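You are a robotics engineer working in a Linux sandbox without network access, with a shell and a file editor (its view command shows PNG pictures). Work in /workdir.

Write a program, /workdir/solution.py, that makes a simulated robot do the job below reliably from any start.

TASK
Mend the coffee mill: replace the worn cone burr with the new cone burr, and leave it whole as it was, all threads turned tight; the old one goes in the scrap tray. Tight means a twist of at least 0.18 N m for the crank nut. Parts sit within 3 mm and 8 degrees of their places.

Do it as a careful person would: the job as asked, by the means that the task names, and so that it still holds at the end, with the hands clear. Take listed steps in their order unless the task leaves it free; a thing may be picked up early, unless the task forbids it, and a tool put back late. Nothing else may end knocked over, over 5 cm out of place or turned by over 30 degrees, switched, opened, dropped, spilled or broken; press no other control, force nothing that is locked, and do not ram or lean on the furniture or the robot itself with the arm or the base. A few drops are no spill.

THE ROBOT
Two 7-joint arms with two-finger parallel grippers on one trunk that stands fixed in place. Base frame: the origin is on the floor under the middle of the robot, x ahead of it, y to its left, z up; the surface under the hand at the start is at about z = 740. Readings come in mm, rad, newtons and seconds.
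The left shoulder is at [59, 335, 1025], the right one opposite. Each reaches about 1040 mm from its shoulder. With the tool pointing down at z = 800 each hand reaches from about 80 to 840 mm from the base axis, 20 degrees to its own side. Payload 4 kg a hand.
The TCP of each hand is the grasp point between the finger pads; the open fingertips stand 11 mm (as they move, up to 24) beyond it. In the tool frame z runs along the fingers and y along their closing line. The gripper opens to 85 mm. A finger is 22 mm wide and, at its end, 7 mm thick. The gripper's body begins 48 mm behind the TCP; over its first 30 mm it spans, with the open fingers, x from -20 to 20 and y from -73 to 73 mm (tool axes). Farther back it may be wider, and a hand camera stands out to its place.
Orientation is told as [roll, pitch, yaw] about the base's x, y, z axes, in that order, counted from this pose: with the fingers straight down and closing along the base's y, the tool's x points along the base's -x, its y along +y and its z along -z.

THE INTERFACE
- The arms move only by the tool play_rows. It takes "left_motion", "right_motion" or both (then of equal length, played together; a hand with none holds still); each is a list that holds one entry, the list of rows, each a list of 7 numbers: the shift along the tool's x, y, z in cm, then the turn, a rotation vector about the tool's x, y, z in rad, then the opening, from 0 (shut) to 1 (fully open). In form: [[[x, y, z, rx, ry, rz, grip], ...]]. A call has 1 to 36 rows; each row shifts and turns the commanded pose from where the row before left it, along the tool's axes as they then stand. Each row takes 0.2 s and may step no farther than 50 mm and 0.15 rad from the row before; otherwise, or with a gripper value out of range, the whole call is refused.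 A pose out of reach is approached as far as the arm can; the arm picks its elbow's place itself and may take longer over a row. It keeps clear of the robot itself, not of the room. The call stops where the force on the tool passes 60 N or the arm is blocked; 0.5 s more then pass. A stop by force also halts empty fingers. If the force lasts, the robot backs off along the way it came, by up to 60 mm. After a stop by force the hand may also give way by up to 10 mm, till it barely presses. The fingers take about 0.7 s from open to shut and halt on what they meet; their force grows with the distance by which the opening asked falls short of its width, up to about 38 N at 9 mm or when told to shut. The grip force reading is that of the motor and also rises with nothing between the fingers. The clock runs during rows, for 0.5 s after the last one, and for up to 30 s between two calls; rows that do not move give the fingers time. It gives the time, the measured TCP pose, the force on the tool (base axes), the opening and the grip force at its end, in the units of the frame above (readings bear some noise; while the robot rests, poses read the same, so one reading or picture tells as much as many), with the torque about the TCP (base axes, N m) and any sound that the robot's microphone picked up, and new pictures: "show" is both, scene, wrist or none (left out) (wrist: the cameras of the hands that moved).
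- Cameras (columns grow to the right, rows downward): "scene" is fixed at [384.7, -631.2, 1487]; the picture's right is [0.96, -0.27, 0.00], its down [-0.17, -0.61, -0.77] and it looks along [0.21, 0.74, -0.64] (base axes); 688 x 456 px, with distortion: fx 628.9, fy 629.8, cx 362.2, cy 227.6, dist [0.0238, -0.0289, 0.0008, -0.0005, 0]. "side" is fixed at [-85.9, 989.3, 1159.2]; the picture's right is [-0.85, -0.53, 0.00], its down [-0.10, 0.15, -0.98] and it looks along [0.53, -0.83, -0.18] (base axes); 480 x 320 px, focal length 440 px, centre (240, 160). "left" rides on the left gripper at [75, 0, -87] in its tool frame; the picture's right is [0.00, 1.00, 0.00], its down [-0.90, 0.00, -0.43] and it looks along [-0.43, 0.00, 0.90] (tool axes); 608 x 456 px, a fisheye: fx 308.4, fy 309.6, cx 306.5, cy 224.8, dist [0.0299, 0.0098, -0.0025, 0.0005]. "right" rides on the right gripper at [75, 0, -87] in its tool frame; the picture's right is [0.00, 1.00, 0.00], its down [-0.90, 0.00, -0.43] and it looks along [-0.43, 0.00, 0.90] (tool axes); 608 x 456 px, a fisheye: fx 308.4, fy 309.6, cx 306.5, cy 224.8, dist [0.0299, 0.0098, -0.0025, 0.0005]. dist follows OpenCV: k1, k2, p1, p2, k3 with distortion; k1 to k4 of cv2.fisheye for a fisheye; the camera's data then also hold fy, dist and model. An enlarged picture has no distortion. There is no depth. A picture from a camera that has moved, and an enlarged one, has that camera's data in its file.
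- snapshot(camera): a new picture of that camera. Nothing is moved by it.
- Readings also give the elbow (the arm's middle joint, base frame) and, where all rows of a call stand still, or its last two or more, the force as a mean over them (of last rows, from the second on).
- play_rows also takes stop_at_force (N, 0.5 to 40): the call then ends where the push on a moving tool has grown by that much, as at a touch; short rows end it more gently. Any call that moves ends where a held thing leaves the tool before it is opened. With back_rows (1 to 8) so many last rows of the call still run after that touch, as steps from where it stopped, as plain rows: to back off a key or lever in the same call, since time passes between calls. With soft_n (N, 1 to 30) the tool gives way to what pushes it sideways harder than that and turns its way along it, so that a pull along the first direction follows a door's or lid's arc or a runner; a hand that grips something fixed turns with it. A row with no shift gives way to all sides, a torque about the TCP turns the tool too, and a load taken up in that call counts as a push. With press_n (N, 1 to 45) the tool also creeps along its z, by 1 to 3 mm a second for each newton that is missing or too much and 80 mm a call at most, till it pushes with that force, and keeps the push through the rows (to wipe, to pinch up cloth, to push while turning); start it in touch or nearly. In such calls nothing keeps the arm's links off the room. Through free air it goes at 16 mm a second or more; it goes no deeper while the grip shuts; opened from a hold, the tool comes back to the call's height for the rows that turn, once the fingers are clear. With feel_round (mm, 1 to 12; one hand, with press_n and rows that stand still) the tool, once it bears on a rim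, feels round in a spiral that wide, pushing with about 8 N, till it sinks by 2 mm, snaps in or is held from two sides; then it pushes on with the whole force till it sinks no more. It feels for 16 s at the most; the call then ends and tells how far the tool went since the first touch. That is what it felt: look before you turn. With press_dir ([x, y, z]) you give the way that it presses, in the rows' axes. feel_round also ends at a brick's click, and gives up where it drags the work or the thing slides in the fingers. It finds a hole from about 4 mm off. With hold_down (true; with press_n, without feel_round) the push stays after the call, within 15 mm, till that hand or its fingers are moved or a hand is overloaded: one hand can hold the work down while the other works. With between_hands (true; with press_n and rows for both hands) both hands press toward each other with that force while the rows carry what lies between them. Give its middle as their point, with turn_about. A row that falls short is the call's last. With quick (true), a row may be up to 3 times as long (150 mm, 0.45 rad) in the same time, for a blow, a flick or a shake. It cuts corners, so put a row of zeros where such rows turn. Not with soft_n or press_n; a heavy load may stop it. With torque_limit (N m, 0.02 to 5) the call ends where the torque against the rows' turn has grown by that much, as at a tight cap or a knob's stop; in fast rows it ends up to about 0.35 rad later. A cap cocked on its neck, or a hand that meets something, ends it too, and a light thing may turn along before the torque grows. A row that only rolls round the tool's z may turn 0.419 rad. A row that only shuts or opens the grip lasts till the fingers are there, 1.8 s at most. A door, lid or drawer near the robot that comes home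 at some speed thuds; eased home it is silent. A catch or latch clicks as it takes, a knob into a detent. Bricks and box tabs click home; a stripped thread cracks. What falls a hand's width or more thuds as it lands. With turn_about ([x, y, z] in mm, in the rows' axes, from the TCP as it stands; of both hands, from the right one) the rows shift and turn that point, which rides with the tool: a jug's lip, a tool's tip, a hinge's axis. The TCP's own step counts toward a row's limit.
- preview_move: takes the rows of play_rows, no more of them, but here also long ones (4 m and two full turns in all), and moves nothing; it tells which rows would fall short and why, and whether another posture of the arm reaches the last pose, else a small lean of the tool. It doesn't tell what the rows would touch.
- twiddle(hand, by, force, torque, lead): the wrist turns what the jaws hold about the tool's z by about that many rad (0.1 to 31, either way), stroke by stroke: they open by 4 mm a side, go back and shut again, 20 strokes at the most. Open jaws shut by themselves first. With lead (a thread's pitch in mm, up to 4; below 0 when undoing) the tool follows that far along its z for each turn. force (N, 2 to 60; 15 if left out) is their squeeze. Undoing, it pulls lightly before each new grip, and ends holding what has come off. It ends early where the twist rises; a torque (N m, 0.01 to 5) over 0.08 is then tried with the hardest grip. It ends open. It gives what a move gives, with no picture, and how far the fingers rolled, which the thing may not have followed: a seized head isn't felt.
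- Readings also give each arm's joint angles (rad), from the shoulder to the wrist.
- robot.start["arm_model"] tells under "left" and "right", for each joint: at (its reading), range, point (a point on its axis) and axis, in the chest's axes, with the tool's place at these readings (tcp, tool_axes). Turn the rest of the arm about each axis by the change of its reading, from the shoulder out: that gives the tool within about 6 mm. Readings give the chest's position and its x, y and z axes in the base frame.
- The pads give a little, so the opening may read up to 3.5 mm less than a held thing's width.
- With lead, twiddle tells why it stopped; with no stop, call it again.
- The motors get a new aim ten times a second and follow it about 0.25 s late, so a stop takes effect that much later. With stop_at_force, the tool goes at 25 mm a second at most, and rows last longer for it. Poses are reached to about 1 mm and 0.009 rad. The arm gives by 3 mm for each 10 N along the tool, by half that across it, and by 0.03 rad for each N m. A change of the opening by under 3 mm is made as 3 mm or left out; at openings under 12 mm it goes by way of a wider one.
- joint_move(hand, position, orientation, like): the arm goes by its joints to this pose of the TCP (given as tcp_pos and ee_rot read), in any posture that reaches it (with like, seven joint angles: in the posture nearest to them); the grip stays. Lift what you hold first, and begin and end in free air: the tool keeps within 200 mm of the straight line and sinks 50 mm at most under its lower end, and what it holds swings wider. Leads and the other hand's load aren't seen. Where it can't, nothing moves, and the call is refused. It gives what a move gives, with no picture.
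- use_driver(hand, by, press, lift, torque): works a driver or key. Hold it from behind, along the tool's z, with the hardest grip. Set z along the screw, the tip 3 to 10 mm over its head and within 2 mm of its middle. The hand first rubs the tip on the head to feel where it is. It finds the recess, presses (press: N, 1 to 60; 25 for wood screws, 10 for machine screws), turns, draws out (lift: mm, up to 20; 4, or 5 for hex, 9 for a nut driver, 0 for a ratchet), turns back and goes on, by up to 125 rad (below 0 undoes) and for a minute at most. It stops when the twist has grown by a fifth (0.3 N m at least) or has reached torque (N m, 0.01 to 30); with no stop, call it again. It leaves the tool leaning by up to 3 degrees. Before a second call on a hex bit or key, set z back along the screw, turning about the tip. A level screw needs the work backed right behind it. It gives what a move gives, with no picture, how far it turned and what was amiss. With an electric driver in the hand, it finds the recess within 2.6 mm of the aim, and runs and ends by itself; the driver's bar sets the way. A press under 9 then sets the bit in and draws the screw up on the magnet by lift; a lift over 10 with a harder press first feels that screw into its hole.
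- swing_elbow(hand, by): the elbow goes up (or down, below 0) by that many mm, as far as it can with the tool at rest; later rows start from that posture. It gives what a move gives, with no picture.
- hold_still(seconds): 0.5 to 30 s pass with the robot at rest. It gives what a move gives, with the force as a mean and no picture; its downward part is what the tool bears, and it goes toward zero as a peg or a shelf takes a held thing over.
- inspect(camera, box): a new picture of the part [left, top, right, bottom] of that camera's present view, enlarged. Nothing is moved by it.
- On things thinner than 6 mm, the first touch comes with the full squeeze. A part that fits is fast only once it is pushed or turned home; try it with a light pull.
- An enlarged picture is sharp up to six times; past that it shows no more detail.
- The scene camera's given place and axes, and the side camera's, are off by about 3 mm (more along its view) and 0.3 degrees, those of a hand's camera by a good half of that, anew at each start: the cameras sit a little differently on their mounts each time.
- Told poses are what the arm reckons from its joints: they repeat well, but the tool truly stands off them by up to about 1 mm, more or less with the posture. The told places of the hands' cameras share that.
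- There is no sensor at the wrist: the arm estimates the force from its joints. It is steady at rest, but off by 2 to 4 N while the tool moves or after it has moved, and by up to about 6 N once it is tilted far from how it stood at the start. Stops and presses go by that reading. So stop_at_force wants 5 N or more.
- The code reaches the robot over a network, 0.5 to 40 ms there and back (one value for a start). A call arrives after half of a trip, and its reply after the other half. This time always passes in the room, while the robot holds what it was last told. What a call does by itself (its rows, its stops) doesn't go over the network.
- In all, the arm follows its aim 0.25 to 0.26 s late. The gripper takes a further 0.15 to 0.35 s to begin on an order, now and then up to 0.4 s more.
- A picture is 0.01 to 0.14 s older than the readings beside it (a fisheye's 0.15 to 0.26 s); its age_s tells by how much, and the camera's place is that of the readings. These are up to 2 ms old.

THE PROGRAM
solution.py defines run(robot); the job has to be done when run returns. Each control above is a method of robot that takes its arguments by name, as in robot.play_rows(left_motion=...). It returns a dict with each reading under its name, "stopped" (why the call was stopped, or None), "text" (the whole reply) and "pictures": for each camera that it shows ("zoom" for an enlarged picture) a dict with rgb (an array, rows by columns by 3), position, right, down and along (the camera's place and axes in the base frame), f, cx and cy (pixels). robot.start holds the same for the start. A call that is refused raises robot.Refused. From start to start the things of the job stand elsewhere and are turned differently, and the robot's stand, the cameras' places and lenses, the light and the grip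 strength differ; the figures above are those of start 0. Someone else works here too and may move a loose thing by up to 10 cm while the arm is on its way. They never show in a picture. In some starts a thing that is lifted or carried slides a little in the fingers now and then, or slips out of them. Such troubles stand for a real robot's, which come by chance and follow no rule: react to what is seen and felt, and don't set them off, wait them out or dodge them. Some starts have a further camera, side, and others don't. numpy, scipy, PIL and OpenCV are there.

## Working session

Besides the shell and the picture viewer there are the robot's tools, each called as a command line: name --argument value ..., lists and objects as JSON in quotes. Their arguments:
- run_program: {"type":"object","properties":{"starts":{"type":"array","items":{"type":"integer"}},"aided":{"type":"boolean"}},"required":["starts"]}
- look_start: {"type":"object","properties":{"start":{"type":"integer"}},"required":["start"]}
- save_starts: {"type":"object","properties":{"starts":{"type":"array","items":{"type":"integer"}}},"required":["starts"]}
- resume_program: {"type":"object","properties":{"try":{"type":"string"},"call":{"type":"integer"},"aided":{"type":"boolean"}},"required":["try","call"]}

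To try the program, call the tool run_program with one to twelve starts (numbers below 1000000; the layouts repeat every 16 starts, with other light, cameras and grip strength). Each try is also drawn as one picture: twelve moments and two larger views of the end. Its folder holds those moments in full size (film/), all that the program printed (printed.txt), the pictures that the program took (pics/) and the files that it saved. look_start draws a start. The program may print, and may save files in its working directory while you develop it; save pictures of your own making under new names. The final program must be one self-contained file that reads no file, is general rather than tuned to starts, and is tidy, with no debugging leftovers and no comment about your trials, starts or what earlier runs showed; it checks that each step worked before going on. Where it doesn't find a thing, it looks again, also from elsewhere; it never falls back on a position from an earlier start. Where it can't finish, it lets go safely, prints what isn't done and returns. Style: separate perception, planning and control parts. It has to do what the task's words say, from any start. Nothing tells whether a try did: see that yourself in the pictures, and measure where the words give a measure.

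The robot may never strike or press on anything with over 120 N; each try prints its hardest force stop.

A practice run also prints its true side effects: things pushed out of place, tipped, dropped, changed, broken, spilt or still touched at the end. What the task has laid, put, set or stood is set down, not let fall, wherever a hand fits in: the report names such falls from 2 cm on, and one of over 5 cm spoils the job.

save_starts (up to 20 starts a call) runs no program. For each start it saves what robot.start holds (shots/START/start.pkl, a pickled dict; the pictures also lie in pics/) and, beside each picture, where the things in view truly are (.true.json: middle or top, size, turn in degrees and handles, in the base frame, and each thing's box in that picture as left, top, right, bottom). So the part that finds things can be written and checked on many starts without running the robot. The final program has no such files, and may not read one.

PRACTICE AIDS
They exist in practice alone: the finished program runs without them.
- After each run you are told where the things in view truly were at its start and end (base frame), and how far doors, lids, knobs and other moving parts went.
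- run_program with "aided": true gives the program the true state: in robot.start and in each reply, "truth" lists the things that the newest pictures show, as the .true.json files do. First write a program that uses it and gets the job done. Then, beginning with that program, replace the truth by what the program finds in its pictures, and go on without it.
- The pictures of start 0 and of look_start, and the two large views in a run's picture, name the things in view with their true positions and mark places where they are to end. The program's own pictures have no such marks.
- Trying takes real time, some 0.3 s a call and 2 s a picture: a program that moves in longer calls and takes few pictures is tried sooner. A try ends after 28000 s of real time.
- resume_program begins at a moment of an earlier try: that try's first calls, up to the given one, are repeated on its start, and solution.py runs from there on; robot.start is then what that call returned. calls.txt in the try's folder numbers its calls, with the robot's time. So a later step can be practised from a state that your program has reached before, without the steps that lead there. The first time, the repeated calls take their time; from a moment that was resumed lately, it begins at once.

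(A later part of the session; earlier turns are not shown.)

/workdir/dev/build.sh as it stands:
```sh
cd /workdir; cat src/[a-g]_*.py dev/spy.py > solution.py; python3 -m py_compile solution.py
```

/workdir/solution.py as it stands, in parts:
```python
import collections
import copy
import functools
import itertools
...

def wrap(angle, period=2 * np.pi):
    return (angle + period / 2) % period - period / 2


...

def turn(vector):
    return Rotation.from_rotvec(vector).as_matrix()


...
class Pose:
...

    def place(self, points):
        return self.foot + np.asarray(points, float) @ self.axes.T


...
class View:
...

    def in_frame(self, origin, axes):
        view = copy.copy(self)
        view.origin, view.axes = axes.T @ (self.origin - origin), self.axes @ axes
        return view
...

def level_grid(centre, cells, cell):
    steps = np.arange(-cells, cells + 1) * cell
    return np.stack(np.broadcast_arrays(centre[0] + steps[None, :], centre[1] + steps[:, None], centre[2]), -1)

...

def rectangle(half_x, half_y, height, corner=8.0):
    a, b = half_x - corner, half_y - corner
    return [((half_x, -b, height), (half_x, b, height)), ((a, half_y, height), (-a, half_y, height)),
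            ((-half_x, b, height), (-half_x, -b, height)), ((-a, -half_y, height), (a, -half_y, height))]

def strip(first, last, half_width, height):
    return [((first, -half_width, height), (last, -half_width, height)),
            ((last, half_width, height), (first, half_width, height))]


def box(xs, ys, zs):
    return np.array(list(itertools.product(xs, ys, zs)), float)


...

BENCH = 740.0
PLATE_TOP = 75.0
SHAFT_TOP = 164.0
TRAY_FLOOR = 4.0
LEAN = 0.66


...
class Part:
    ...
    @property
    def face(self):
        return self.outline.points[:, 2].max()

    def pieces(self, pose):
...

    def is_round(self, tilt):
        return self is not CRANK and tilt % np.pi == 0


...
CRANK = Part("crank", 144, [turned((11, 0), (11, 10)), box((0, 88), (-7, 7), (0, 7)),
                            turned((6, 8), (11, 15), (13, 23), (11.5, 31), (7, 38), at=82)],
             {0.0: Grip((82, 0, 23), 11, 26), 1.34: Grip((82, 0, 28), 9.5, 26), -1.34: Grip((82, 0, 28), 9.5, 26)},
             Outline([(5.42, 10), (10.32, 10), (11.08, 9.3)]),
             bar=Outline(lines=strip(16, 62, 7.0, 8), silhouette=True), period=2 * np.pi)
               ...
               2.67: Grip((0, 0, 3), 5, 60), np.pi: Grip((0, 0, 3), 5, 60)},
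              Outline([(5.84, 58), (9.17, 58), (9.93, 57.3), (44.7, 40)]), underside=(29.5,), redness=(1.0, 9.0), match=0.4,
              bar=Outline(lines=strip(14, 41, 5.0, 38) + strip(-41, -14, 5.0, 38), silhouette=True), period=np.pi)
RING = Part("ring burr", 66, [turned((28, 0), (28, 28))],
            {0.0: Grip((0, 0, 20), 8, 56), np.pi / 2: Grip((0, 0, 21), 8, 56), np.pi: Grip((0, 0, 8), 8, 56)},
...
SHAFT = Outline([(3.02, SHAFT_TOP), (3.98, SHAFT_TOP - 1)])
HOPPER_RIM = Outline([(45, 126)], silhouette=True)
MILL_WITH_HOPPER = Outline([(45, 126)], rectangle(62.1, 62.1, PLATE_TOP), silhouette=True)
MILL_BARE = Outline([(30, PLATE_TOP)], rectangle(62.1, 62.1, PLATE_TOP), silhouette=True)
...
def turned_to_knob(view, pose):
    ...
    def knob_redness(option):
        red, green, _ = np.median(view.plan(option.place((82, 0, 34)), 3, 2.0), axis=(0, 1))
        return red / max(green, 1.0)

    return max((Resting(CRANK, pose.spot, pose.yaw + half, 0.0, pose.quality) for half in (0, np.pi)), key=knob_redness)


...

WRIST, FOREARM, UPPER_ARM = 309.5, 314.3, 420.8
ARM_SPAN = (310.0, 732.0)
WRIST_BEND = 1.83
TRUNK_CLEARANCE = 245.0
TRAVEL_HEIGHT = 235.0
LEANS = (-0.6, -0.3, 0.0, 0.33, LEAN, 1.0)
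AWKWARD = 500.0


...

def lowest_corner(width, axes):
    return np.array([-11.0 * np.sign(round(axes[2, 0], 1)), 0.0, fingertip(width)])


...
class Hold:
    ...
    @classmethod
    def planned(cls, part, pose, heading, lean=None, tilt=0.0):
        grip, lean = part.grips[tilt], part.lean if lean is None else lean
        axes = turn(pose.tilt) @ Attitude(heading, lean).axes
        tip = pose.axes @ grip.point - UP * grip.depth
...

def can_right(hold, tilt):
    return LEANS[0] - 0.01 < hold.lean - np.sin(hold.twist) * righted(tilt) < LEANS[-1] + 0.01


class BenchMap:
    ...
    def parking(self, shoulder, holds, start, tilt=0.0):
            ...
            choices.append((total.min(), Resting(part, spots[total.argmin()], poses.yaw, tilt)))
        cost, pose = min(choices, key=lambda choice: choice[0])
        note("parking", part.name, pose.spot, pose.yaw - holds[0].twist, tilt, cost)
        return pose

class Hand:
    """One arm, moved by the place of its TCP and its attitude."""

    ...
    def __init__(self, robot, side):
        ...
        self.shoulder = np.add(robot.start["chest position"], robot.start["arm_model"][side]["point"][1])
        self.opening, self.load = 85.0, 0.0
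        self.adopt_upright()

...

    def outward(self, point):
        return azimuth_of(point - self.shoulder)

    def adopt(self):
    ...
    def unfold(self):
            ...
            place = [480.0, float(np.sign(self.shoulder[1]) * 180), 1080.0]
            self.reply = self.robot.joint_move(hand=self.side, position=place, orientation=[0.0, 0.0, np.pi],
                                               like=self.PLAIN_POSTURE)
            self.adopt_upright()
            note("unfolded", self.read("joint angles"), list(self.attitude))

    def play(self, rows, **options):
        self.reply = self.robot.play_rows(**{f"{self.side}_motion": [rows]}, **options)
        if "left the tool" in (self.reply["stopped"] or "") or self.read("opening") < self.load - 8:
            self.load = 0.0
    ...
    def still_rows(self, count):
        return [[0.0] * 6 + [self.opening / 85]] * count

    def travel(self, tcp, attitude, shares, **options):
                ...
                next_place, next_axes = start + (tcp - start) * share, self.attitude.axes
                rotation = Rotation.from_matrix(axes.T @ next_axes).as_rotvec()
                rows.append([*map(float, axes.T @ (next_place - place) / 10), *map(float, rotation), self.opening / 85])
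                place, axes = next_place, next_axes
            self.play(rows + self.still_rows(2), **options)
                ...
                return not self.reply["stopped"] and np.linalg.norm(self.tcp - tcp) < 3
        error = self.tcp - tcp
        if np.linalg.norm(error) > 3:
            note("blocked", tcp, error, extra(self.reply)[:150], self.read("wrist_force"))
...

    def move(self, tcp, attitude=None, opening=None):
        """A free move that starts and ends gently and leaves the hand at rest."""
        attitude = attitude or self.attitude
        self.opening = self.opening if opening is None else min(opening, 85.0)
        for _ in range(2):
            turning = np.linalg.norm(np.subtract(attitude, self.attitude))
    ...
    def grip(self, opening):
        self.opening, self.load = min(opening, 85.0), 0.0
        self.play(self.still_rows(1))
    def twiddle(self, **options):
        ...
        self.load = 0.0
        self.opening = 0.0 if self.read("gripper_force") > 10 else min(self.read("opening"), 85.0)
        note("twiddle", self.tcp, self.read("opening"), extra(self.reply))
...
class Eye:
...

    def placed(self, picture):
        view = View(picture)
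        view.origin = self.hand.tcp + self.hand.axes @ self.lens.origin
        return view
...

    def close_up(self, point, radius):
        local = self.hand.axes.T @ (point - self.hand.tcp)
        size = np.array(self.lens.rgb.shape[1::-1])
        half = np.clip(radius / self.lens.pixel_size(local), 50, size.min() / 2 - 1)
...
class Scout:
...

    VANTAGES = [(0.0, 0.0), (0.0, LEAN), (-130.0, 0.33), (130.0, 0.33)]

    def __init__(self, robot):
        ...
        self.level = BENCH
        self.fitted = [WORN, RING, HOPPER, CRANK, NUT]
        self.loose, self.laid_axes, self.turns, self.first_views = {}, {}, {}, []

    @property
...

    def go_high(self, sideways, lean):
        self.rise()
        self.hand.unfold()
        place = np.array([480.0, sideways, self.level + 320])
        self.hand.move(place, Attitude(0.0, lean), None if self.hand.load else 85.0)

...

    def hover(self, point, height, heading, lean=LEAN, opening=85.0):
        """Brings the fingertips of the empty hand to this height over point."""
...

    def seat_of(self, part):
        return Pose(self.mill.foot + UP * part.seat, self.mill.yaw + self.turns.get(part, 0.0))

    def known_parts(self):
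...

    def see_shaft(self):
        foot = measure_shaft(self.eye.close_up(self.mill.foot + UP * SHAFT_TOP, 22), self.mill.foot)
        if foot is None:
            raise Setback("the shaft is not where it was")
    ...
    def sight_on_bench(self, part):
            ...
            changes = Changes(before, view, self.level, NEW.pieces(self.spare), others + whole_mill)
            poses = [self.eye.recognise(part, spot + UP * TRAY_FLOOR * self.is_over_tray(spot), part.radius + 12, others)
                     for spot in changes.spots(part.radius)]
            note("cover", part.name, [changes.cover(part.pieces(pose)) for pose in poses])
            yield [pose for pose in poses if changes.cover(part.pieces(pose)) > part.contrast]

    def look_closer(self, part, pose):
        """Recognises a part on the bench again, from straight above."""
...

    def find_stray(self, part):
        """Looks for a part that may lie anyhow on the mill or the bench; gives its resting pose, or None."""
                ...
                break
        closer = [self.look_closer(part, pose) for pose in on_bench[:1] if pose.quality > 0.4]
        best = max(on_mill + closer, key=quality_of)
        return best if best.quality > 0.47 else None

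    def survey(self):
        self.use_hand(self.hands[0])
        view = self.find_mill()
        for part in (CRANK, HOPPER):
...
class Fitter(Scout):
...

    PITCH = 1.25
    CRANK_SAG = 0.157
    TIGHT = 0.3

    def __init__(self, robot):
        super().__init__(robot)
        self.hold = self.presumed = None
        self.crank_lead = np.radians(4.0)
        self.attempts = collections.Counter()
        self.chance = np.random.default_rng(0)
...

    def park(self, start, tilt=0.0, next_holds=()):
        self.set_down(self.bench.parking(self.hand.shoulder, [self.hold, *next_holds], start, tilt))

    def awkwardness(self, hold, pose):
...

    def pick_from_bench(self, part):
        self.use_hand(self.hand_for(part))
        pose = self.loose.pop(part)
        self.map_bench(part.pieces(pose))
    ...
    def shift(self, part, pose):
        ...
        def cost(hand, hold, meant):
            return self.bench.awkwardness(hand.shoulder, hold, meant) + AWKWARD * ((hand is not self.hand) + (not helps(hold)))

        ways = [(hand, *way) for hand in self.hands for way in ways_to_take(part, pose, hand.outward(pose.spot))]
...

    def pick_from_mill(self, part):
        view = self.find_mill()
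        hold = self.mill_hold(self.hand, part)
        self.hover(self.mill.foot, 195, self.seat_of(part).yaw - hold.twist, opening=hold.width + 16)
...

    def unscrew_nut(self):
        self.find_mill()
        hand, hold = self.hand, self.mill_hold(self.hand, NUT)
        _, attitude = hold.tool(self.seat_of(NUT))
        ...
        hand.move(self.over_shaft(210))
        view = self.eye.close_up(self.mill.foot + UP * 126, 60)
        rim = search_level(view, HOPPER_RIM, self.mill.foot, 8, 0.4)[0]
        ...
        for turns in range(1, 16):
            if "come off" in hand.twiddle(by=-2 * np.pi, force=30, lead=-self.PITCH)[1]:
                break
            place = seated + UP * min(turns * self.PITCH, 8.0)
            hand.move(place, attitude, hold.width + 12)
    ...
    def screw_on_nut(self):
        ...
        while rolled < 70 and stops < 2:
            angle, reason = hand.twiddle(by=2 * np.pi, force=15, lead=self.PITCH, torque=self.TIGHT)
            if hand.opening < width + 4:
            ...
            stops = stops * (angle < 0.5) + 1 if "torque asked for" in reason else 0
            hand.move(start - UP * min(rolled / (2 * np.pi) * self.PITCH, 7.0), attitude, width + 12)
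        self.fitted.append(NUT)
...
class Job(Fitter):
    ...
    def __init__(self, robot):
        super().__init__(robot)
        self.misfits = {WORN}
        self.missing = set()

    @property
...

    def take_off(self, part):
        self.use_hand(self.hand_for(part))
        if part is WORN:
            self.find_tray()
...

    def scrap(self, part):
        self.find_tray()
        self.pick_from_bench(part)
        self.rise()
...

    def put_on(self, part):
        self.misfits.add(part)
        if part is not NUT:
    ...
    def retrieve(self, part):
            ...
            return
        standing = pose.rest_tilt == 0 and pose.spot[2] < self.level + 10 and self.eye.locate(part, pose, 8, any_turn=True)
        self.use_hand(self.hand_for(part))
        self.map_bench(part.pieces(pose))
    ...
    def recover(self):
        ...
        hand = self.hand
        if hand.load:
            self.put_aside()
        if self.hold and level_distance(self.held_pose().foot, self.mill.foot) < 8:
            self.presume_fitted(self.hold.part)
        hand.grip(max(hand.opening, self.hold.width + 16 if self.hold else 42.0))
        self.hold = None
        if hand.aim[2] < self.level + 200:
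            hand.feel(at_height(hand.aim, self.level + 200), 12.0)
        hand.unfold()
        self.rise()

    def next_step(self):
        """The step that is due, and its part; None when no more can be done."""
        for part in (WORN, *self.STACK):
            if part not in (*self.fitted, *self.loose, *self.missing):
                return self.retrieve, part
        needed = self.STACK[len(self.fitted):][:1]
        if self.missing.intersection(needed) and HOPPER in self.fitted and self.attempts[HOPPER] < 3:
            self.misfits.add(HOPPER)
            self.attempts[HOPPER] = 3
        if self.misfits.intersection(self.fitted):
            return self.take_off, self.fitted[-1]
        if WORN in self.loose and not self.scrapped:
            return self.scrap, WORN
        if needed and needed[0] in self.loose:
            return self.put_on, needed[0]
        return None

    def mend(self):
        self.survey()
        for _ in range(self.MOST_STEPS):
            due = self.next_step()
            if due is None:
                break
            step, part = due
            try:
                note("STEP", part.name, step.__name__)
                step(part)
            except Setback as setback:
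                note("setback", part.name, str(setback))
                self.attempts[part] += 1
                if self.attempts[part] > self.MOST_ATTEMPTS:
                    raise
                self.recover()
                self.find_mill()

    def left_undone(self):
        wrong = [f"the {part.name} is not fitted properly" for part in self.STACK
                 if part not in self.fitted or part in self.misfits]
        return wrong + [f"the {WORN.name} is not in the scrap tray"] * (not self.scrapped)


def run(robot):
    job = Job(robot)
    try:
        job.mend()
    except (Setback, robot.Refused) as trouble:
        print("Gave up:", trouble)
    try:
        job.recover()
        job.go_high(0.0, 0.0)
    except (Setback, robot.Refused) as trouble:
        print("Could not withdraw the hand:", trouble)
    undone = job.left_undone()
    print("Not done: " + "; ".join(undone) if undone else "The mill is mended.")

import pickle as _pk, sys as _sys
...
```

```bash
cd /workdir/dev; cat > polish2.py <<'EOF'
from ed import sub,cut
# geometry
sub('a','''def turn(vector):
''','''def turn(vector):
    """The matrix of a rotation vector."""
''')
sub('a','''def wrap(angle, period=2 * np.pi):
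''','''def wrap(angle, period=2 * np.pi):
    """The equivalent angle nearest to zero."""
''')
sub('a','''    def place(self, points):
''','''    def place(self, points):
        """Points of the part's own frame in the base frame."""
''')
# models
sub('b','''def rectangle(half_x, half_y, height, corner=8.0):
''','''def rectangle(half_x, half_y, height, corner=8.0):
    """The sides of a level rectangle, without its corners."""
''')
sub('b','''def strip(first, last, half_width, height):
''','''def strip(first, last, half_width, height):
    """The two long edges of a level bar along x."""
''')
sub('b','''def box(xs, ys, zs):
''','''def box(xs, ys, zs):
    """The corners of a box."""
''')
sub('b','''BENCH = 740.0
PLATE_TOP = 75.0
SHAFT_TOP = 164.0
TRAY_FLOOR = 4.0
LEAN = 0.66
''','''BENCH = 740.0  # rough height of the bench; the other heights count from its top
TRAY_FLOOR = 4.0
PLATE_TOP = 75.0
RIM_TOP = 126.0
SHAFT_TOP = 164.0
CRANK_ARM = 82.0  # from the shaft to the knob
THREAD_PITCH = 1.25
LEAN = 0.66  # a hand that leans so far reaches the mill easily, and its camera looks down on what it holds
''')
sub('b','(7, 38), at=82)],','(7, 38), at=CRANK_ARM)],')
sub('b','''             {0.0: Grip((82, 0, 23), 11, 26), 1.34: Grip((82, 0, 28), 9.5, 26), -1.34: Grip((82, 0, 28), 9.5, 26)},
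''','''             {0.0: Grip((CRANK_ARM, 0, 23), 11, 26), 1.34: Grip((CRANK_ARM, 0, 28), 9.5, 26),
              -1.34: Grip((CRANK_ARM, 0, 28), 9.5, 26)},
''')
sub('b','''(44.7, 40)]), underside=(29.5,), redness=(1.0, 9.0), match=0.4,
''','''(44.7, 40)]),
              underside=(29.5,), redness=(1.0, 9.0), match=0.4,
''')
sub('b','HOPPER_RIM = Outline([(45, 126)]','HOPPER_RIM = Outline([(45, RIM_TOP)]')
sub('b','MILL_WITH_HOPPER = Outline([(45, 126)]','MILL_WITH_HOPPER = Outline([(45, RIM_TOP)]')
sub('b','''    def is_round(self, tilt):
''','''    def is_round(self, tilt):
        """Whether the part can be taken from any side when it rests at this tilt."""
''')
sub('b','''    def face(self):
''','''    def face(self):
        """The height of its topmost edge in the outline."""
''')
# vision
sub('c','''    def in_frame(self, origin, axes):
''','''    def in_frame(self, origin, axes):
        """The same view, told in another frame."""
''')
sub('c','''def level_grid(centre, cells, cell):
''','''def level_grid(centre, cells, cell):
    """The points of a plan view."""
''')
# perception
sub('d','option.place((82, 0, 34))','option.place((CRANK_ARM, 0, 34))')
sub('d','''    return max((Resting(CRANK, pose.spot, pose.yaw + half, 0.0, pose.quality) for half in (0, np.pi)), key=knob_redness)
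''','''    options = [Resting(CRANK, pose.spot, pose.yaw + half_turn, 0.0, pose.quality) for half_turn in (0, np.pi)]
    return max(options, key=knob_redness)
''')
# planning
sub('e','''WRIST, FOREARM, UPPER_ARM = 309.5, 314.3, 420.8
ARM_SPAN = (310.0, 732.0)
WRIST_BEND = 1.83
TRUNK_CLEARANCE = 245.0
TRAVEL_HEIGHT = 235.0
LEANS = (-0.6, -0.3, 0.0, 0.33, LEAN, 1.0)
AWKWARD = 500.0
''','''WRIST, FOREARM, UPPER_ARM = 309.5, 314.3, 420.8  # lengths of the links, from the TCP to the shoulder
ARM_SPAN = (310.0, 732.0)  # least and greatest distance from the shoulder to the wrist
WRIST_BEND = 1.83
TRUNK_CLEARANCE = 245.0
TRAVEL_HEIGHT = 235.0  # of the TCP over the bench
LEANS = (-0.6, -0.3, 0.0, 0.33, LEAN, 1.0)
AWKWARD = 500.0  # the cost from which a hold is better avoided
''')
sub('e','''def lowest_corner(width, axes):
''','''def lowest_corner(width, axes):
    """The lowest point of the fingers, in the tool frame."""
''')
sub('e','''    def planned(cls, part, pose, heading, lean=None, tilt=0.0):
''','''    def planned(cls, part, pose, heading, lean=None, tilt=0.0):
        """The hold that comes of gripping the part at pose with a hand of this heading."""
''')
sub('e','''def can_right(hold, tilt):
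''','''def can_right(hold, tilt):
    """Whether the hand can lean as far as it takes to right a part with this hold."""
''')
sub('e','''        cost, pose = min(choices, key=lambda choice: choice[0])
        note("parking", part.name, pose.spot, pose.yaw - holds[0].twist, tilt, cost)
        return pose
''','''        note("parking", part.name, min(choices, key=lambda choice: choice[0])[1].spot, tilt, min(c[0] for c in choices))
        return min(choices, key=lambda choice: choice[0])[1]
''')
# control
sub('f','''        self.opening, self.load = 85.0, 0.0
''','''        self.opening = FULL_OPENING
        self.load = 0.0  # width of what the fingers hold
''')
sub('f','''            self.reply = self.robot.joint_move(hand=self.side, position=place, orientation=[0.0, 0.0, np.pi],
                                               like=self.PLAIN_POSTURE)
            self.adopt_upright()
''','''            with contextlib.suppress(self.robot.Refused):
                self.reply = self.robot.joint_move(hand=self.side, position=place, orientation=[0.0, 0.0, np.pi],
                                                   like=self.PLAIN_POSTURE)
                self.adopt_upright()
''')
sub('a','import copy\n','import contextlib\nimport copy\n')
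sub('f','''    def play(self, rows, **options):
''','''    def play(self, rows, **options):
        """Plays rows and watches that the load stays in the fingers."""
''')
sub('f','return [[0.0] * 6 + [self.opening / 85]] * count','return [[0.0] * 6 + [self.opening / FULL_OPENING]] * count')
sub('f','''                rotation = Rotation.from_matrix(axes.T @ next_axes).as_rotvec()
                rows.append([*map(float, axes.T @ (next_place - place) / 10), *map(float, rotation), self.opening / 85])
''','''                shift, rotation = axes.T @ (next_place - place), Rotation.from_matrix(axes.T @ next_axes).as_rotvec()
                rows.append([*map(float, shift / 10), *map(float, rotation), self.opening / FULL_OPENING])
''')
cut('f','''        error = self.tcp - tcp
''','''    def move(self''','''        return self.settle(tcp, axes, guarded="stop_at_force" in options)

    def settle(self, tcp, axes, guarded):
        """Corrects the commanded pose by what was measured; tells whether the tool is at tcp.

        A guarded move may end short because it bears on something, so its error in height is left alone."""
        error = self.tcp - tcp
        if np.linalg.norm(error) > 3:
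            note("blocked", tcp, error, extra(self.reply)[:150], self.read("wrist_force"))
            most = np.array([3.0, 3.0, 0.0] if guarded else [8.0, 8.0, 8.0])
            self.aim, self.aim_axes = tcp + 0.6 * np.clip(error, -most, most), axes
            return False
        self.aim = tcp + 0.6 * error
        self.aim_axes = turn(0.6 * Rotation.from_matrix(self.axes @ axes.T).as_rotvec()) @ axes
        return True

''')
sub('f','else min(opening, 85.0)\n        for _ in range(2):','else min(opening, FULL_OPENING)\n        for _ in range(3):')
sub('f','self.opening, self.load = min(opening, 85.0), 0.0','self.opening, self.load = min(opening, FULL_OPENING), 0.0')
sub('f','else min(self.read("opening"), 85.0)','else min(self.read("opening"), FULL_OPENING)')
sub('f','''class Hand:
''','''FULL_OPENING = 85.0


class Hand:
''')
sub('f','''    def outward(self, point):
''','''    def outward(self, point):
        """The heading from the shoulder to point."""
''')
sub('f','''    def placed(self, picture):
''','''    def placed(self, picture):
        """The picture as a view from the camera's calibrated place."""
''')
sub('f','''    def close_up(self, point, radius):
''','''    def close_up(self, point, radius):
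        """An enlarged view of what is within radius of point."""
''')
# job
sub('g','''        self.fitted = [WORN, RING, HOPPER, CRANK, NUT]
        self.loose, self.laid_axes, self.turns, self.first_views = {}, {}, {}, []
''','''        self.fitted = [WORN, RING, HOPPER, CRANK, NUT]  # the parts on the shaft, from the bottom up
        self.loose = {}  # the poses of the parts that were seen on the bench
        self.laid_axes = {}  # how the axes of parts point that were laid down but not seen since
        self.turns = {}  # the yaws that parts had on the whole mill
        self.first_views = []  # the bench from each vantage, before anything was touched
''')
sub('g','None if self.hand.load else 85.0','None if self.hand.load else FULL_OPENING')
sub('g','lean=LEAN, opening=85.0','lean=LEAN, opening=FULL_OPENING')
sub('g','''    def go_high(self, sideways, lean):
''','''    def go_high(self, sideways, lean):
        """Takes the hand to a place high over the bench."""
''')
sub('g','''    def seat_of(self, part):
''','''    def seat_of(self, part):
        """The pose of a part when it is fitted."""
''')
sub('g','''    def see_shaft(self):
''','''    def see_shaft(self):
        """Measures the mill's place finely by the tip of its shaft."""
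''')
sub('g','''            poses = [self.eye.recognise(part, spot + UP * TRAY_FLOOR * self.is_over_tray(spot), part.radius + 12, others)
                     for spot in changes.spots(part.radius)]
''','''            spots = [spot + UP * TRAY_FLOOR * self.is_over_tray(spot) for spot in changes.spots(part.radius)]
            poses = [self.eye.recognise(part, spot, part.radius + 12, others) for spot in spots]
''')
cut('g','''    def look_closer(self''','''    def find_stray''','''    def look_closer(self, part, spot):
        """Recognises a part on the bench from straight above spot."""
        self.use_hand(self.nearest_hand(spot) if abs(spot[1]) > 200 else self.hand)
        tcp, attitude = look_down(self.hand.shoulder, self.eye.lens.origin, at_height(spot, self.level + 335))
        self.approach(tcp, attitude, FULL_OPENING)
        return self.eye.recognise(part, spot, 14, self.known_parts(), likely_axis=self.laid_axes.get(part, 0 * UP))

''')
sub('g','self.look_closer(part, pose) for','self.look_closer(part, pose.spot) for')
sub('g','return best if best.quality > 0.47 else None','return best if best.quality > self.RECOGNISED else None')
sub('g','''    VANTAGES = [(0.0, 0.0), (0.0, LEAN), (-130.0, 0.33), (130.0, 0.33)]
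''','''    VANTAGES = [(0.0, 0.0), (0.0, LEAN), (-130.0, 0.33), (130.0, 0.33)]  # the hand's place sideways, and its lean
    RECOGNISED = 0.47  # the least quality of a resting pose that is believed
''')
sub('g','''    def survey(self):
''','''    def survey(self):
        """Finds the mill, how its parts are turned, the tray and the new burr."""
''')
sub('g','''    PITCH = 1.25
    CRANK_SAG = 0.157
    TIGHT = 0.3
''','''    CRANK_SAG = 0.157  # how far the crank hangs on the shaft without its nut
    TIGHT = 0.3  # N m
''')
sub('g','''        self.hold = self.presumed = None
        self.crank_lead = np.radians(4.0)
''','''        self.hold = None
        self.presumed = None  # a part that is taken to have fallen onto the shaft
        self.crank_lead = np.radians(4.0)  # makes up for how the nut drags the crank along
''')
sub('g','lead=-self.PITCH','lead=-THREAD_PITCH')
sub('g','turns * self.PITCH','turns * THREAD_PITCH')
sub('g','lead=self.PITCH','lead=THREAD_PITCH')
sub('g','np.pi) * self.PITCH','np.pi) * THREAD_PITCH')
sub('g','self.mill.foot + UP * 126','self.mill.foot + UP * RIM_TOP')
sub('g','''    def park(self, start, tilt=0.0, next_holds=()):
''','''    def park(self, start, tilt=0.0, next_holds=()):
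        """Sets the held part on a free place near start."""
''')
sub('g','''    def pick_from_bench(self, part):
''','''    def pick_from_bench(self, part):
        """Grips a loose part after measuring its place anew from close by."""
''')
sub('g','''            return self.bench.awkwardness(hand.shoulder, hold, meant) + AWKWARD * ((hand is not self.hand) + (not helps(hold)))
''','''            drawbacks = (hand is not self.hand) + (not helps(hold))
            return self.bench.awkwardness(hand.shoulder, hold, meant) + AWKWARD * drawbacks
''')
sub('g','''    def pick_from_mill(self, part):
''','''    def pick_from_mill(self, part):
        """Draws the topmost part off the shaft."""
''')
sub('g','''    def unscrew_nut(self):
''','''    def unscrew_nut(self):
        """Undoes the nut turn by turn until it can be lifted off."""
''')
sub('g','''        self.misfits = {WORN}
        self.missing = set()
''','''        self.misfits = {WORN}  # parts that must not stay on the shaft as they are
        self.missing = set()  # parts that were looked for in vain
        self.tray_checked = False
''')
sub('g','''    def take_off(self, part):
''','''    def take_off(self, part):
        """Takes the topmost part off the mill and sets it down."""
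''')
sub('g','''    def scrap(self, part):
''','''    def scrap(self, part):
        """Takes the worn burr from the bench to the tray."""
''')
sub('g','''    def put_on(self, part):
''','''    def check_tray(self, part):
        """Looks whether the worn burr is still in the tray; if it is not seen there, it counts as lost."""
        self.tray_checked = True
        self.find_tray()
        spot = at_height(self.loose.pop(part).place(part.middle), self.level + TRAY_FLOOR)
        pose = self.look_closer(part, spot)
        if pose.quality > self.RECOGNISED:
            self.loose[part] = pose

    def put_on(self, part):
        """Fits a loose part and checks that it sits as it did."""
''')
sub('g','''        standing = pose.rest_tilt == 0 and pose.spot[2] < self.level + 10 and self.eye.locate(part, pose, 8, any_turn=True)
''','''        upright_on_bench = pose.rest_tilt == 0 and pose.spot[2] < self.level + 10
        standing = upright_on_bench and self.eye.locate(part, pose, 8, any_turn=True)
''')
sub('g','''        if hand.load:
            self.put_aside()
''','''        if hand.load and self.hold:
            self.put_aside()
''')
cut('g','''    def next_step(self):''','''    def left_undone''','''    def next_step(self):
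        """The step that is due, and its part; no step when no more can be done."""
        for part in (WORN, *self.STACK):
            if part not in (*self.fitted, *self.loose, *self.missing):
                return self.retrieve, part
        needed = self.STACK[len(self.fitted):][:1]
        if self.missing.intersection(needed) and HOPPER in self.fitted and self.attempts[HOPPER] < 3:
            self.misfits.add(HOPPER)  # it may hide the missing part
            self.attempts[HOPPER] = 3
        if self.misfits.intersection(self.fitted):
            return self.take_off, self.fitted[-1]
        if WORN in self.loose and not self.scrapped:
            return self.scrap, WORN
        if needed and needed[0] in self.loose:
            return self.put_on, needed[0]
        if self.scrapped and not self.tray_checked:
            return self.check_tray, WORN
        return None, None

    def mend(self):
        """Takes one step after another; after a setback it frees the hand and goes on from how things stand."""
        self.survey()
        upset = False
        for _ in range(self.MOST_STEPS):
            try:
                if upset:
                    self.recover()
                    self.find_mill()
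                    upset = False
                step, part = self.next_step()
                if step is None:
                    return
                note("STEP", part.name, step.__name__)
                step(part)
            except Setback as setback:
                note("setback", part.name, str(setback))
                print(f"Setback with the {part.name}: {setback}.")
                upset = True
                self.attempts[part] += 1
                if self.attempts[part] > self.MOST_ATTEMPTS:
                    raise

''')
cut('g','def run(robot):','','''def run(robot):
    job = Job(robot)
    try:
        job.mend()
    except Exception as trouble:  # whatever it is, the hand still has to let go and withdraw
        print(f"Gave up: {trouble}.")
    try:
        job.recover()
        job.go_high(0.0, 0.0)
    except (Setback, robot.Refused) as trouble:
        print(f"Could not withdraw the hand: {trouble}.")
    undone = job.left_undone()
    print("Not done: " + "; ".join(undone) + "." if undone else "The mill is mended.")
''')
EOF
python3 polish2.py; cd ..; cat > dev/final.sh <<'EOF'
cd /workdir; cat src/[a-g]_*.py | grep -vE '^\s*(note\(|if .*: note\()' > solution.py; python3 -m py_compile solution.py; grep -n 'note(\|extra(' solution.py; awk 'length>120 {print FNR": "length}' solution.py; wc solution.py
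EOF
sh dev/final.sh; sh dev/build.sh
```

```text
 1645  9031 79047 solution.py
```

```bash
cd /workdir/dev; cat > polish3.py <<'EOF'
from ed import sub,cut
cut('f','''    def settle(self''','''    def move(self''','''    def settle(self, tcp, axes, guarded):
        """Corrects the commanded pose by what was measured; tells whether the tool is at tcp.

        A tool that may bear on something is not pushed further down."""
        error = self.tcp - tcp
        if np.linalg.norm(error) > 3:
            note("blocked", tcp, error, extra(self.reply)[:150], self.read("wrist_force"))
            may_bear = guarded or np.linalg.norm(self.read("wrist_force")) > 8
            self.aim = tcp + (0.6 * np.clip(at_height(error, 0.0), -3, 3) if may_bear else error)
            self.aim_axes = axes
            return False
        self.aim = tcp + 0.6 * error
        self.aim_axes = turn(0.6 * Rotation.from_matrix(self.axes @ axes.T).as_rotvec()) @ axes
        return True

''')
sub('f','for _ in range(3):\n            turning','for _ in range(2):\n            turning')
EOF
python3 polish3.py; cd ..; sh dev/final.sh; cp solution.py old/final_043.py; sh dev/build.sh; cp -r src old/src_043
```

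```text
 1646  9026 79060 solution.py
```

run_program --starts '[55,56,57,58,59,60,61,62]' --aided true

```text
start 55: the program ran to its end; ended at 1200 s after 434 calls; force stops 0; side effects: none; picture: runs/043_start55/film.png
truly, at the start (base frame, mm): coffee mill middle [657.0, -6.0, 822.0], turned -82.0 degrees; cone burr middle [480.0, -37.0, 760.0], turned -96.0 degrees; ring burr middle [657.0, -6.0, 820.0], turned -82.0 degrees; mill hopper middle [657.0, -6.0, 855.0], turned -82.0 degrees; mill crank middle [663.0, -48.0, 903.0], turned -82.0 degrees; crank nut middle [657.0, -6.0, 903.0], turned -82.0 degrees; worn cone burr middle [657.0, -6.0, 826.0], turned -82.0 degrees; scrap tray top [516.0, 104.0, 744.0], turned -90.0 degrees; valve needle middle [611.0, 281.0, 798.0], turned -90.0 degrees; scrap tray middle [516.0, 104.0, 750.0], turned -90.0 degrees; upper post middle [611.0, 328.0, 811.0], turned -90.0 degrees; piston seal middle [531.0, -171.0, 744.0], turned -90.0 degrees; tower shelf middle [421.0, 374.0, 760.0], turned -90.0 degrees; dome nut middle [341.0, 334.0, 749.0], turned -90.0 degrees; piston seal middle [531.0, -256.0, 744.0], turned -90.0 degrees; upper post middle [611.0, 374.0, 811.0], turned -90.0 degrees
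truly, at the end (base frame, mm): coffee mill middle [657.0, -6.0, 822.0], turned -82.0 degrees; cone burr middle [657.0, -6.0, 826.0], turned -101.0 degrees; ring burr middle [658.0, -6.0, 820.0], turned -82.0 degrees; mill hopper middle [658.0, -6.0, 855.0], turned -82.0 degrees; mill crank middle [661.0, -48.0, 903.0], turned -85.0 degrees; crank nut middle [657.0, -6.0, 903.0], turned -40.0 degrees; worn cone burr middle [518.0, 107.0, 764.0], turned -67.0 degrees; scrap tray top [516.0, 104.0, 744.0], turned -90.0 degrees; scrap tray middle [516.0, 104.0, 750.0], turned -90.0 degrees; piston seal middle [531.0, -171.0, 744.0], turned -90.0 degrees; lower post middle [611.0, 466.0, 818.0], turned -90.0 degrees; lower post middle [611.0, 420.0, 818.0], turned -90.0 degrees; spacer ring middle [621.0, -171.0, 744.0], turned -90.0 degrees; tower shelf middle [421.0, 374.0, 760.0], turned -90.0 degrees; dome nut middle [341.0, 414.0, 749.0], turned -90.0 degrees; upper post middle [611.0, 374.0, 811.0], turned -90.0 degrees
Setback with the crank: the crank did not go down to its seat.
Setback with the crank nut: the crank nut is not between the fingers.
The mill is mended.

start 56: the program ran to its end; ended at 963 s after 312 calls; force stops 0; side effects: none; picture: runs/043_start56/film.png
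truly, at the start (base frame, mm): coffee mill middle [652.0, 83.0, 822.0], turned -94.0 degrees; cone burr middle [446.0, -40.0, 760.0], turned -13.0 degrees; ring burr middle [652.0, 83.0, 820.0], turned -94.0 degrees; mill hopper middle [652.0, 83.0, 855.0], turned -94.0 degrees; mill crank middle [648.0, 41.0, 903.0], turned -94.0 degrees; crank nut middle [652.0, 83.0, 903.0], turned -94.0 degrees; worn cone burr middle [652.0, 83.0, 826.0], turned -94.0 degrees; scrap tray top [516.0, 104.0, 744.0], turned -90.0 degrees; piston seal middle [531.0, -171.0, 744.0], turned -90.0 degrees; spacer ring middle [621.0, -171.0, 744.0], turned -90.0 degrees; piston seal middle [531.0, -256.0, 744.0], turned -90.0 degrees; scrap tray middle [516.0, 104.0, 750.0], turned -90.0 degrees; piston middle [716.0, -171.0, 804.0], turned -90.0 degrees; piston collar middle [621.0, -256.0, 748.0], turned -90.0 degrees; valve needle middle [611.0, 281.0, 798.0], turned -90.0 degrees; upper post middle [611.0, 328.0, 811.0], turned -90.0 degrees
truly, at the end (base frame, mm): coffee mill middle [652.0, 83.0, 822.0], turned -94.0 degrees; cone burr middle [652.0, 83.0, 826.0], turned 1.0 degrees; ring burr middle [652.0, 83.0, 820.0], turned -102.0 degrees; mill hopper middle [652.0, 83.0, 855.0], turned -95.0 degrees; mill crank middle [646.0, 42.0, 903.0], turned -98.0 degrees; crank nut middle [652.0, 83.0, 903.0], turned -127.0 degrees; worn cone burr middle [517.0, 105.0, 764.0], turned -91.0 degrees; scrap tray top [516.0, 104.0, 744.0], turned -90.0 degrees; scrap tray middle [516.0, 104.0, 750.0], turned -90.0 degrees; piston seal middle [531.0, -171.0, 744.0], turned -90.0 degrees; spacer ring middle [621.0, -171.0, 744.0], turned -90.0 degrees; valve needle middle [611.0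, 281.0, 798.0], turned -90.0 degrees; spare group head middle [606.0, -436.0, 819.0], turned -90.0 degrees; piston middle [716.0, -171.0, 804.0], turned -90.0 degrees; piston seal middle [531.0, -256.0, 744.0], turned -90.0 degrees; piston collar middle [621.0, -256.0, 748.0], turned -90.0 degrees
The mill is mended.

start 57: the program ran to its end; ended at 1047 s after 345 calls; force stops 0; side effects: none; picture: runs/043_start57/film.png
truly, at the start (base frame, mm): coffee mill middle [686.0, 19.0, 822.0], turned -91.0 degrees; cone burr middle [481.0, 177.0, 760.0], turned 88.0 degrees; ring burr middle [686.0, 19.0, 820.0], turned -91.0 degrees; mill hopper middle [686.0, 19.0, 855.0], turned -91.0 degrees; mill crank middle [685.0, -23.0, 903.0], turned -91.0 degrees; crank nut middle [686.0, 19.0, 903.0], turned -91.0 degrees; worn cone burr middle [686.0, 19.0, 826.0], turned -91.0 degrees; scrap tray top [554.0, 90.0, 744.0], turned 95.0 degrees; piston seal middle [531.0, -121.0, 744.0], turned -90.0 degrees; piston seal middle [531.0, -206.0, 744.0], turned -90.0 degrees; spacer ring middle [621.0, -121.0, 744.0], turned -90.0 degrees; piston collar middle [621.0, -206.0, 748.0], turned -90.0 degrees; piston middle [716.0, -121.0, 804.0], turned -90.0 degrees; valve needle middle [611.0, 331.0, 798.0], turned -90.0 degrees; scrap tray middle [554.0, 90.0, 750.0], turned 95.0 degrees; cylinder liner middle [716.0, -211.0, 772.0], turned -90.0 degrees
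truly, at the end (base frame, mm): coffee mill middle [686.0, 19.0, 822.0], turned -91.0 degrees; cone burr middle [686.0, 19.0, 826.0], turned 132.0 degrees; ring burr middle [686.0, 19.0, 820.0], turned -92.0 degrees; mill hopper middle [686.0, 19.0, 855.0], turned -92.0 degrees; mill crank middle [682.0, -22.0, 903.0], turned -95.0 degrees; crank nut middle [686.0, 19.0, 903.0], turned -117.0 degrees; worn cone burr middle [553.0, 90.0, 764.0], turned -94.0 degrees; scrap tray top [554.0, 90.0, 744.0], turned 95.0 degrees; scrap tray middle [554.0, 90.0, 750.0], turned 95.0 degrees; piston seal middle [531.0, -121.0, 744.0], turned -90.0 degrees; spacer ring middle [621.0, -121.0, 744.0], turned -90.0 degrees; piston seal middle [531.0, -206.0, 744.0], turned -90.0 degrees; piston middle [716.0, -121.0, 804.0], turned -90.0 degrees; piston collar middle [621.0, -206.0, 748.0], turned -90.0 degrees; spare group head middle [606.0, -386.0, 819.0], turned -90.0 degrees; cylinder liner middle [716.0, -211.0, 772.0], turned -90.0 degrees
Setback with the new cone burr: the new cone burr is not between the fingers.
The mill is mended.

start 58: the program ran to its end; ended at 1128 s after 371 calls; force stops 0; side effects: none; picture: runs/043_start58/film.png
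truly, at the start (base frame, mm): coffee mill middle [656.0, 93.0, 822.0], turned -81.0 degrees; cone burr middle [473.0, -7.0, 760.0], turned -89.0 degrees; ring burr middle [656.0, 93.0, 820.0], turned -81.0 degrees; mill hopper middle [656.0, 93.0, 855.0], turned -81.0 degrees; mill crank middle [663.0, 52.0, 903.0], turned -81.0 degrees; crank nut middle [656.0, 93.0, 903.0], turned -81.0 degrees; worn cone burr middle [656.0, 93.0, 826.0], turned -81.0 degrees; scrap tray top [516.0, 104.0, 744.0], turned -90.0 degrees; valve needle middle [611.0, 281.0, 798.0], turned -90.0 degrees; tower shelf middle [421.0, 374.0, 760.0], turned -90.0 degrees; dome nut middle [341.0, 334.0, 749.0], turned -90.0 degrees; upper post middle [611.0, 328.0, 811.0], turned -90.0 degrees; tower shelf middle [511.0, 374.0, 760.0], turned -90.0 degrees; upper post middle [611.0, 374.0, 811.0], turned -90.0 degrees; shelf rest middle [466.0, 374.0, 747.0], turned -90.0 degrees; scrap tray middle [516.0, 104.0, 750.0], turned -90.0 degrees
truly, at the end (base frame, mm): coffee mill middle [656.0, 93.0, 822.0], turned -81.0 degrees; cone burr middle [657.0, 93.0, 826.0], turned -72.0 degrees; ring burr middle [657.0, 93.0, 820.0], turned -79.0 degrees; mill hopper middle [657.0, 94.0, 855.0], turned -81.0 degrees; mill crank middle [661.0, 52.0, 903.0], turned -85.0 degrees; crank nut middle [656.0, 93.0, 903.0], turned -100.0 degrees; worn cone burr middle [518.0, 105.0, 764.0], turned -86.0 degrees; scrap tray top [516.0, 104.0, 744.0], turned -90.0 degrees; scrap tray middle [516.0, 104.0, 750.0], turned -90.0 degrees; piston seal middle [531.0, -171.0, 744.0], turned -90.0 degrees; spacer ring middle [621.0, -171.0, 744.0], turned -90.0 degrees; valve needle middle [611.0, 281.0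, 798.0], turned -90.0 degrees; spare group head middle [606.0, -436.0, 819.0], turned -90.0 degrees; piston middle [716.0, -171.0, 804.0], turned -90.0 degrees; piston seal middle [531.0, -256.0, 744.0], turned -90.0 degrees; piston collar middle [621.0, -256.0, 748.0], turned -90.0 degrees
Setback with the crank: the crank is not between the fingers.
The mill is mended.

start 59: the program ran to its end; ended at 1028 s after 337 calls; force stops 0; side effects: none; picture: runs/043_start59/film.png
truly, at the start (base frame, mm): coffee mill middle [703.0, -85.0, 822.0], turned -103.0 degrees; cone burr middle [567.0, 59.0, 760.0], turned -5.0 degrees; ring burr middle [703.0, -85.0, 820.0], turned -103.0 degrees; mill hopper middle [703.0, -85.0, 855.0], turned -103.0 degrees; mill crank middle [693.0, -126.0, 903.0], turned -103.0 degrees; crank nut middle [703.0, -85.0, 903.0], turned -103.0 degrees; worn cone burr middle [703.0, -85.0, 826.0], turned -103.0 degrees; scrap tray top [528.0, -76.0, 744.0], turned -69.0 degrees; dome nut middle [391.0, 284.0, 749.0], turned -90.0 degrees; piston seal middle [581.0, -221.0, 744.0], turned -90.0 degrees
truly, at the end (base frame, mm): coffee mill middle [703.0, -85.0, 822.0], turned -103.0 degrees; cone burr middle [703.0, -85.0, 826.0], turned -22.0 degrees; ring burr middle [704.0, -85.0, 820.0], turned -104.0 degrees; mill hopper middle [703.0, -85.0, 855.0], turned -103.0 degrees; mill crank middle [691.0, -125.0, 903.0], turned -106.0 degrees; crank nut middle [703.0, -85.0, 903.0], turned -146.0 degrees; worn cone burr middle [528.0, -73.0, 764.0], turned -93.0 degrees; scrap tray top [528.0, -76.0, 744.0], turned -69.0 degrees; scrap tray middle [528.0, -76.0, 750.0], turned -69.0 degrees; valve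 needle middle [661.0, 231.0, 798.0], turned -90.0 degrees; piston seal middle [581.0, -221.0, 744.0], turned -90.0 degrees; dome nut middle [391.0, 364.0, 749.0], turned -90.0 degrees; lower post middle [661.0, 416.0, 818.0], turned -90.0 degrees; tower base middle [586.0, 584.0, 761.0], turned -90.0 degrees; tower shelf middle [471.0, 324.0, 760.0], turned -90.0 degrees; lower post middle [661.0, 370.0, 818.0], turned -90.0 degrees
Setback with the crank: the crank did not go down to its seat.
The mill is mended.

start 60: the program ran to its end; ended at 1049 s after 345 calls; force stops 0; side effects: none; picture: runs/043_start60/film.png
truly, at the start (base frame, mm): coffee mill middle [685.0, -74.0, 822.0], turned -81.0 degrees; cone burr middle [575.0, 76.0, 760.0], turned 50.0 degrees; ring burr middle [685.0, -74.0, 820.0], turned -81.0 degrees; mill hopper middle [685.0, -74.0, 855.0], turned -81.0 degrees; mill crank middle [692.0, -116.0, 903.0], turned -81.0 degrees; crank nut middle [685.0, -74.0, 903.0], turned -81.0 degrees; worn cone burr middle [685.0, -74.0, 826.0], turned -81.0 degrees; scrap tray top [525.0, -121.0, 744.0], turned -79.0 degrees; valve needle middle [661.0, 231.0, 798.0], turned -90.0 degrees; scrap tray middle [525.0, -121.0, 750.0], turned -79.0 degrees; dome nut middle [391.0, 284.0, 749.0], turned -90.0 degrees; upper post middle [661.0, 278.0, 811.0], turned -90.0 degrees; piston seal middle [581.0, -221.0, 744.0], turned -90.0 degrees; tower shelf middle [471.0, 324.0, 760.0], turned -90.0 degrees; piston seal middle [581.0, -306.0, 744.0], turned -90.0 degrees; tower shelf middle [561.0, 324.0, 760.0], turned -90.0 degrees
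truly, at the end (base frame, mm): coffee mill middle [685.0, -74.0, 822.0], turned -81.0 degrees; cone burr middle [685.0, -74.0, 826.0], turned 43.0 degrees; ring burr middle [686.0, -74.0, 820.0], turned -79.0 degrees; mill hopper middle [686.0, -74.0, 855.0], turned -81.0 degrees; mill crank middle [689.0, -116.0, 903.0], turned -85.0 degrees; crank nut middle [685.0, -74.0, 903.0], turned -106.0 degrees; worn cone burr middle [528.0, -120.0, 764.0], turned -86.0 degrees; scrap tray top [525.0, -121.0, 744.0], turned -79.0 degrees; scrap tray middle [525.0, -121.0, 750.0], turned -79.0 degrees; valve needle middle [661.0, 231.0, 798.0], turned -90.0 degrees; piston seal middle [581.0, -221.0, 744.0], turned -90.0 degrees; dome nut middle [391.0, 364.0, 749.0], turned -90.0 degrees; lower post middle [661.0, 416.0, 818.0], turned -90.0 degrees; tower base middle [586.0, 584.0, 761.0], turned -90.0 degrees; tower shelf middle [471.0, 324.0, 760.0], turned -90.0 degrees; upper post middle [661.0, 278.0, 811.0], turned -90.0 degrees
Setback with the crank nut: the crank nut is not between the fingers.
The mill is mended.

start 61: the program ran to its end; ended at 960 s after 303 calls; force stops 0; side effects: none; picture: runs/043_start61/film.png
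truly, at the start (base frame, mm): coffee mill middle [671.0, 53.0, 822.0], turned -99.0 degrees; cone burr middle [517.0, -96.0, 760.0], turned 55.0 degrees; ring burr middle [671.0, 53.0, 820.0], turned -99.0 degrees; mill hopper middle [671.0, 53.0, 855.0], turned -99.0 degrees; mill crank middle [664.0, 12.0, 903.0], turned -99.0 degrees; crank nut middle [671.0, 53.0, 903.0], turned -99.0 degrees; worn cone burr middle [671.0, 53.0, 826.0], turned -99.0 degrees; scrap tray top [484.0, -2.0, 744.0], turned -83.0 degrees; piston seal middle [531.0, -221.0, 744.0], turned -90.0 degrees; valve needle middle [611.0, 231.0, 798.0], turned -90.0 degrees; tower shelf middle [421.0, 324.0, 760.0], turned -90.0 degrees; upper post middle [611.0, 278.0, 811.0], turned -90.0 degrees; piston seal middle [531.0, -306.0, 744.0], turned -90.0 degrees; dome nut middle [341.0, 284.0, 749.0], turned -90.0 degrees; scrap tray middle [484.0, -2.0, 750.0], turned -83.0 degrees; tower shelf middle [511.0, 324.0, 760.0], turned -90.0 degrees
truly, at the end (base frame, mm): coffee mill middle [671.0, 53.0, 822.0], turned -99.0 degrees; cone burr middle [672.0, 54.0, 826.0], turned 75.0 degrees; ring burr middle [671.0, 54.0, 820.0], turned -103.0 degrees; mill hopper middle [672.0, 53.0, 855.0], turned -100.0 degrees; mill crank middle [663.0, 13.0, 903.0], turned -103.0 degrees; crank nut middle [671.0, 53.0, 903.0], turned -123.0 degrees; worn cone burr middle [486.0, 0.0, 764.0], turned -108.0 degrees; scrap tray top [484.0, -2.0, 744.0], turned -83.0 degrees; scrap tray middle [484.0, -2.0, 750.0], turned -83.0 degrees; valve needle middle [611.0, 231.0, 798.0], turned -90.0 degrees; piston seal middle [531.0, -221.0, 744.0], turned -90.0 degrees; spare group head middle [606.0,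 -486.0, 819.0], turned -90.0 degrees; upper post middle [611.0, 278.0, 811.0], turned -90.0 degrees; spacer ring middle [621.0, -221.0, 744.0], turned -90.0 degrees; piston middle [716.0, -221.0, 804.0], turned -90.0 degrees; upper post middle [611.0, 324.0, 811.0], turned -90.0 degrees
The mill is mended.

start 62: the program ran to its end; ended at 1036 s after 316 calls; force stops 0; side effects: none; picture: runs/043_start62/film.png
truly, at the start (base frame, mm): coffee mill middle [660.0, -12.0, 822.0], turned -88.0 degrees; cone burr middle [620.0, 139.0, 760.0], turned -170.0 degrees; ring burr middle [660.0, -12.0, 820.0], turned -88.0 degrees; mill hopper middle [660.0, -12.0, 855.0], turned -88.0 degrees; mill crank middle [662.0, -54.0, 903.0], turned -88.0 degrees; crank nut middle [660.0, -12.0, 903.0], turned -88.0 degrees; worn cone burr middle [660.0, -12.0, 826.0], turned -88.0 degrees; scrap tray top [502.0, -5.0, 744.0], turned -40.0 degrees; valve needle middle [611.0, 281.0, 798.0], turned -90.0 degrees; piston seal middle [531.0, -256.0, 744.0], turned -90.0 degrees; piston seal middle [531.0, -171.0, 744.0], turned -90.0 degrees; upper post middle [611.0, 328.0, 811.0], turned -90.0 degrees; scrap tray middle [502.0, -5.0, 750.0], turned -40.0 degrees; upper post middle [611.0, 374.0, 811.0], turned -90.0 degrees; tower shelf middle [421.0, 374.0, 760.0], turned -90.0 degrees; dome nut middle [341.0, 334.0, 749.0], turned -90.0 degrees
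truly, at the end (base frame, mm): coffee mill middle [660.0, -12.0, 822.0], turned -88.0 degrees; cone burr middle [661.0, -12.0, 826.0], turned -175.0 degrees; ring burr middle [660.0, -11.0, 820.0], turned -90.0 degrees; mill hopper middle [661.0, -11.0, 855.0], turned -88.0 degrees; mill crank middle [660.0, -53.0, 903.0], turned -91.0 degrees; crank nut middle [660.0, -12.0, 903.0], turned 40.0 degrees; worn cone burr middle [504.0, -4.0, 764.0], turned -78.0 degrees; scrap tray top [502.0, -5.0, 744.0], turned -40.0 degrees; scrap tray middle [502.0, -5.0, 750.0], turned -40.0 degrees; piston seal middle [531.0, -171.0, 744.0], turned -90.0 degrees; lower post middle [611.0, 466.0, 818.0], turned -90.0 degrees; lower post middle [611.0, 420.0, 818.0], turned -90.0 degrees; spacer ring middle [621.0, -171.0, 744.0], turned -90.0 degrees; tower shelf middle [421.0, 374.0, 760.0], turned -90.0 degrees; dome nut middle [341.0, 414.0, 749.0], turned -90.0 degrees; upper post middle [611.0, 374.0, 811.0], turned -90.0 degrees
The mill is mended.
```

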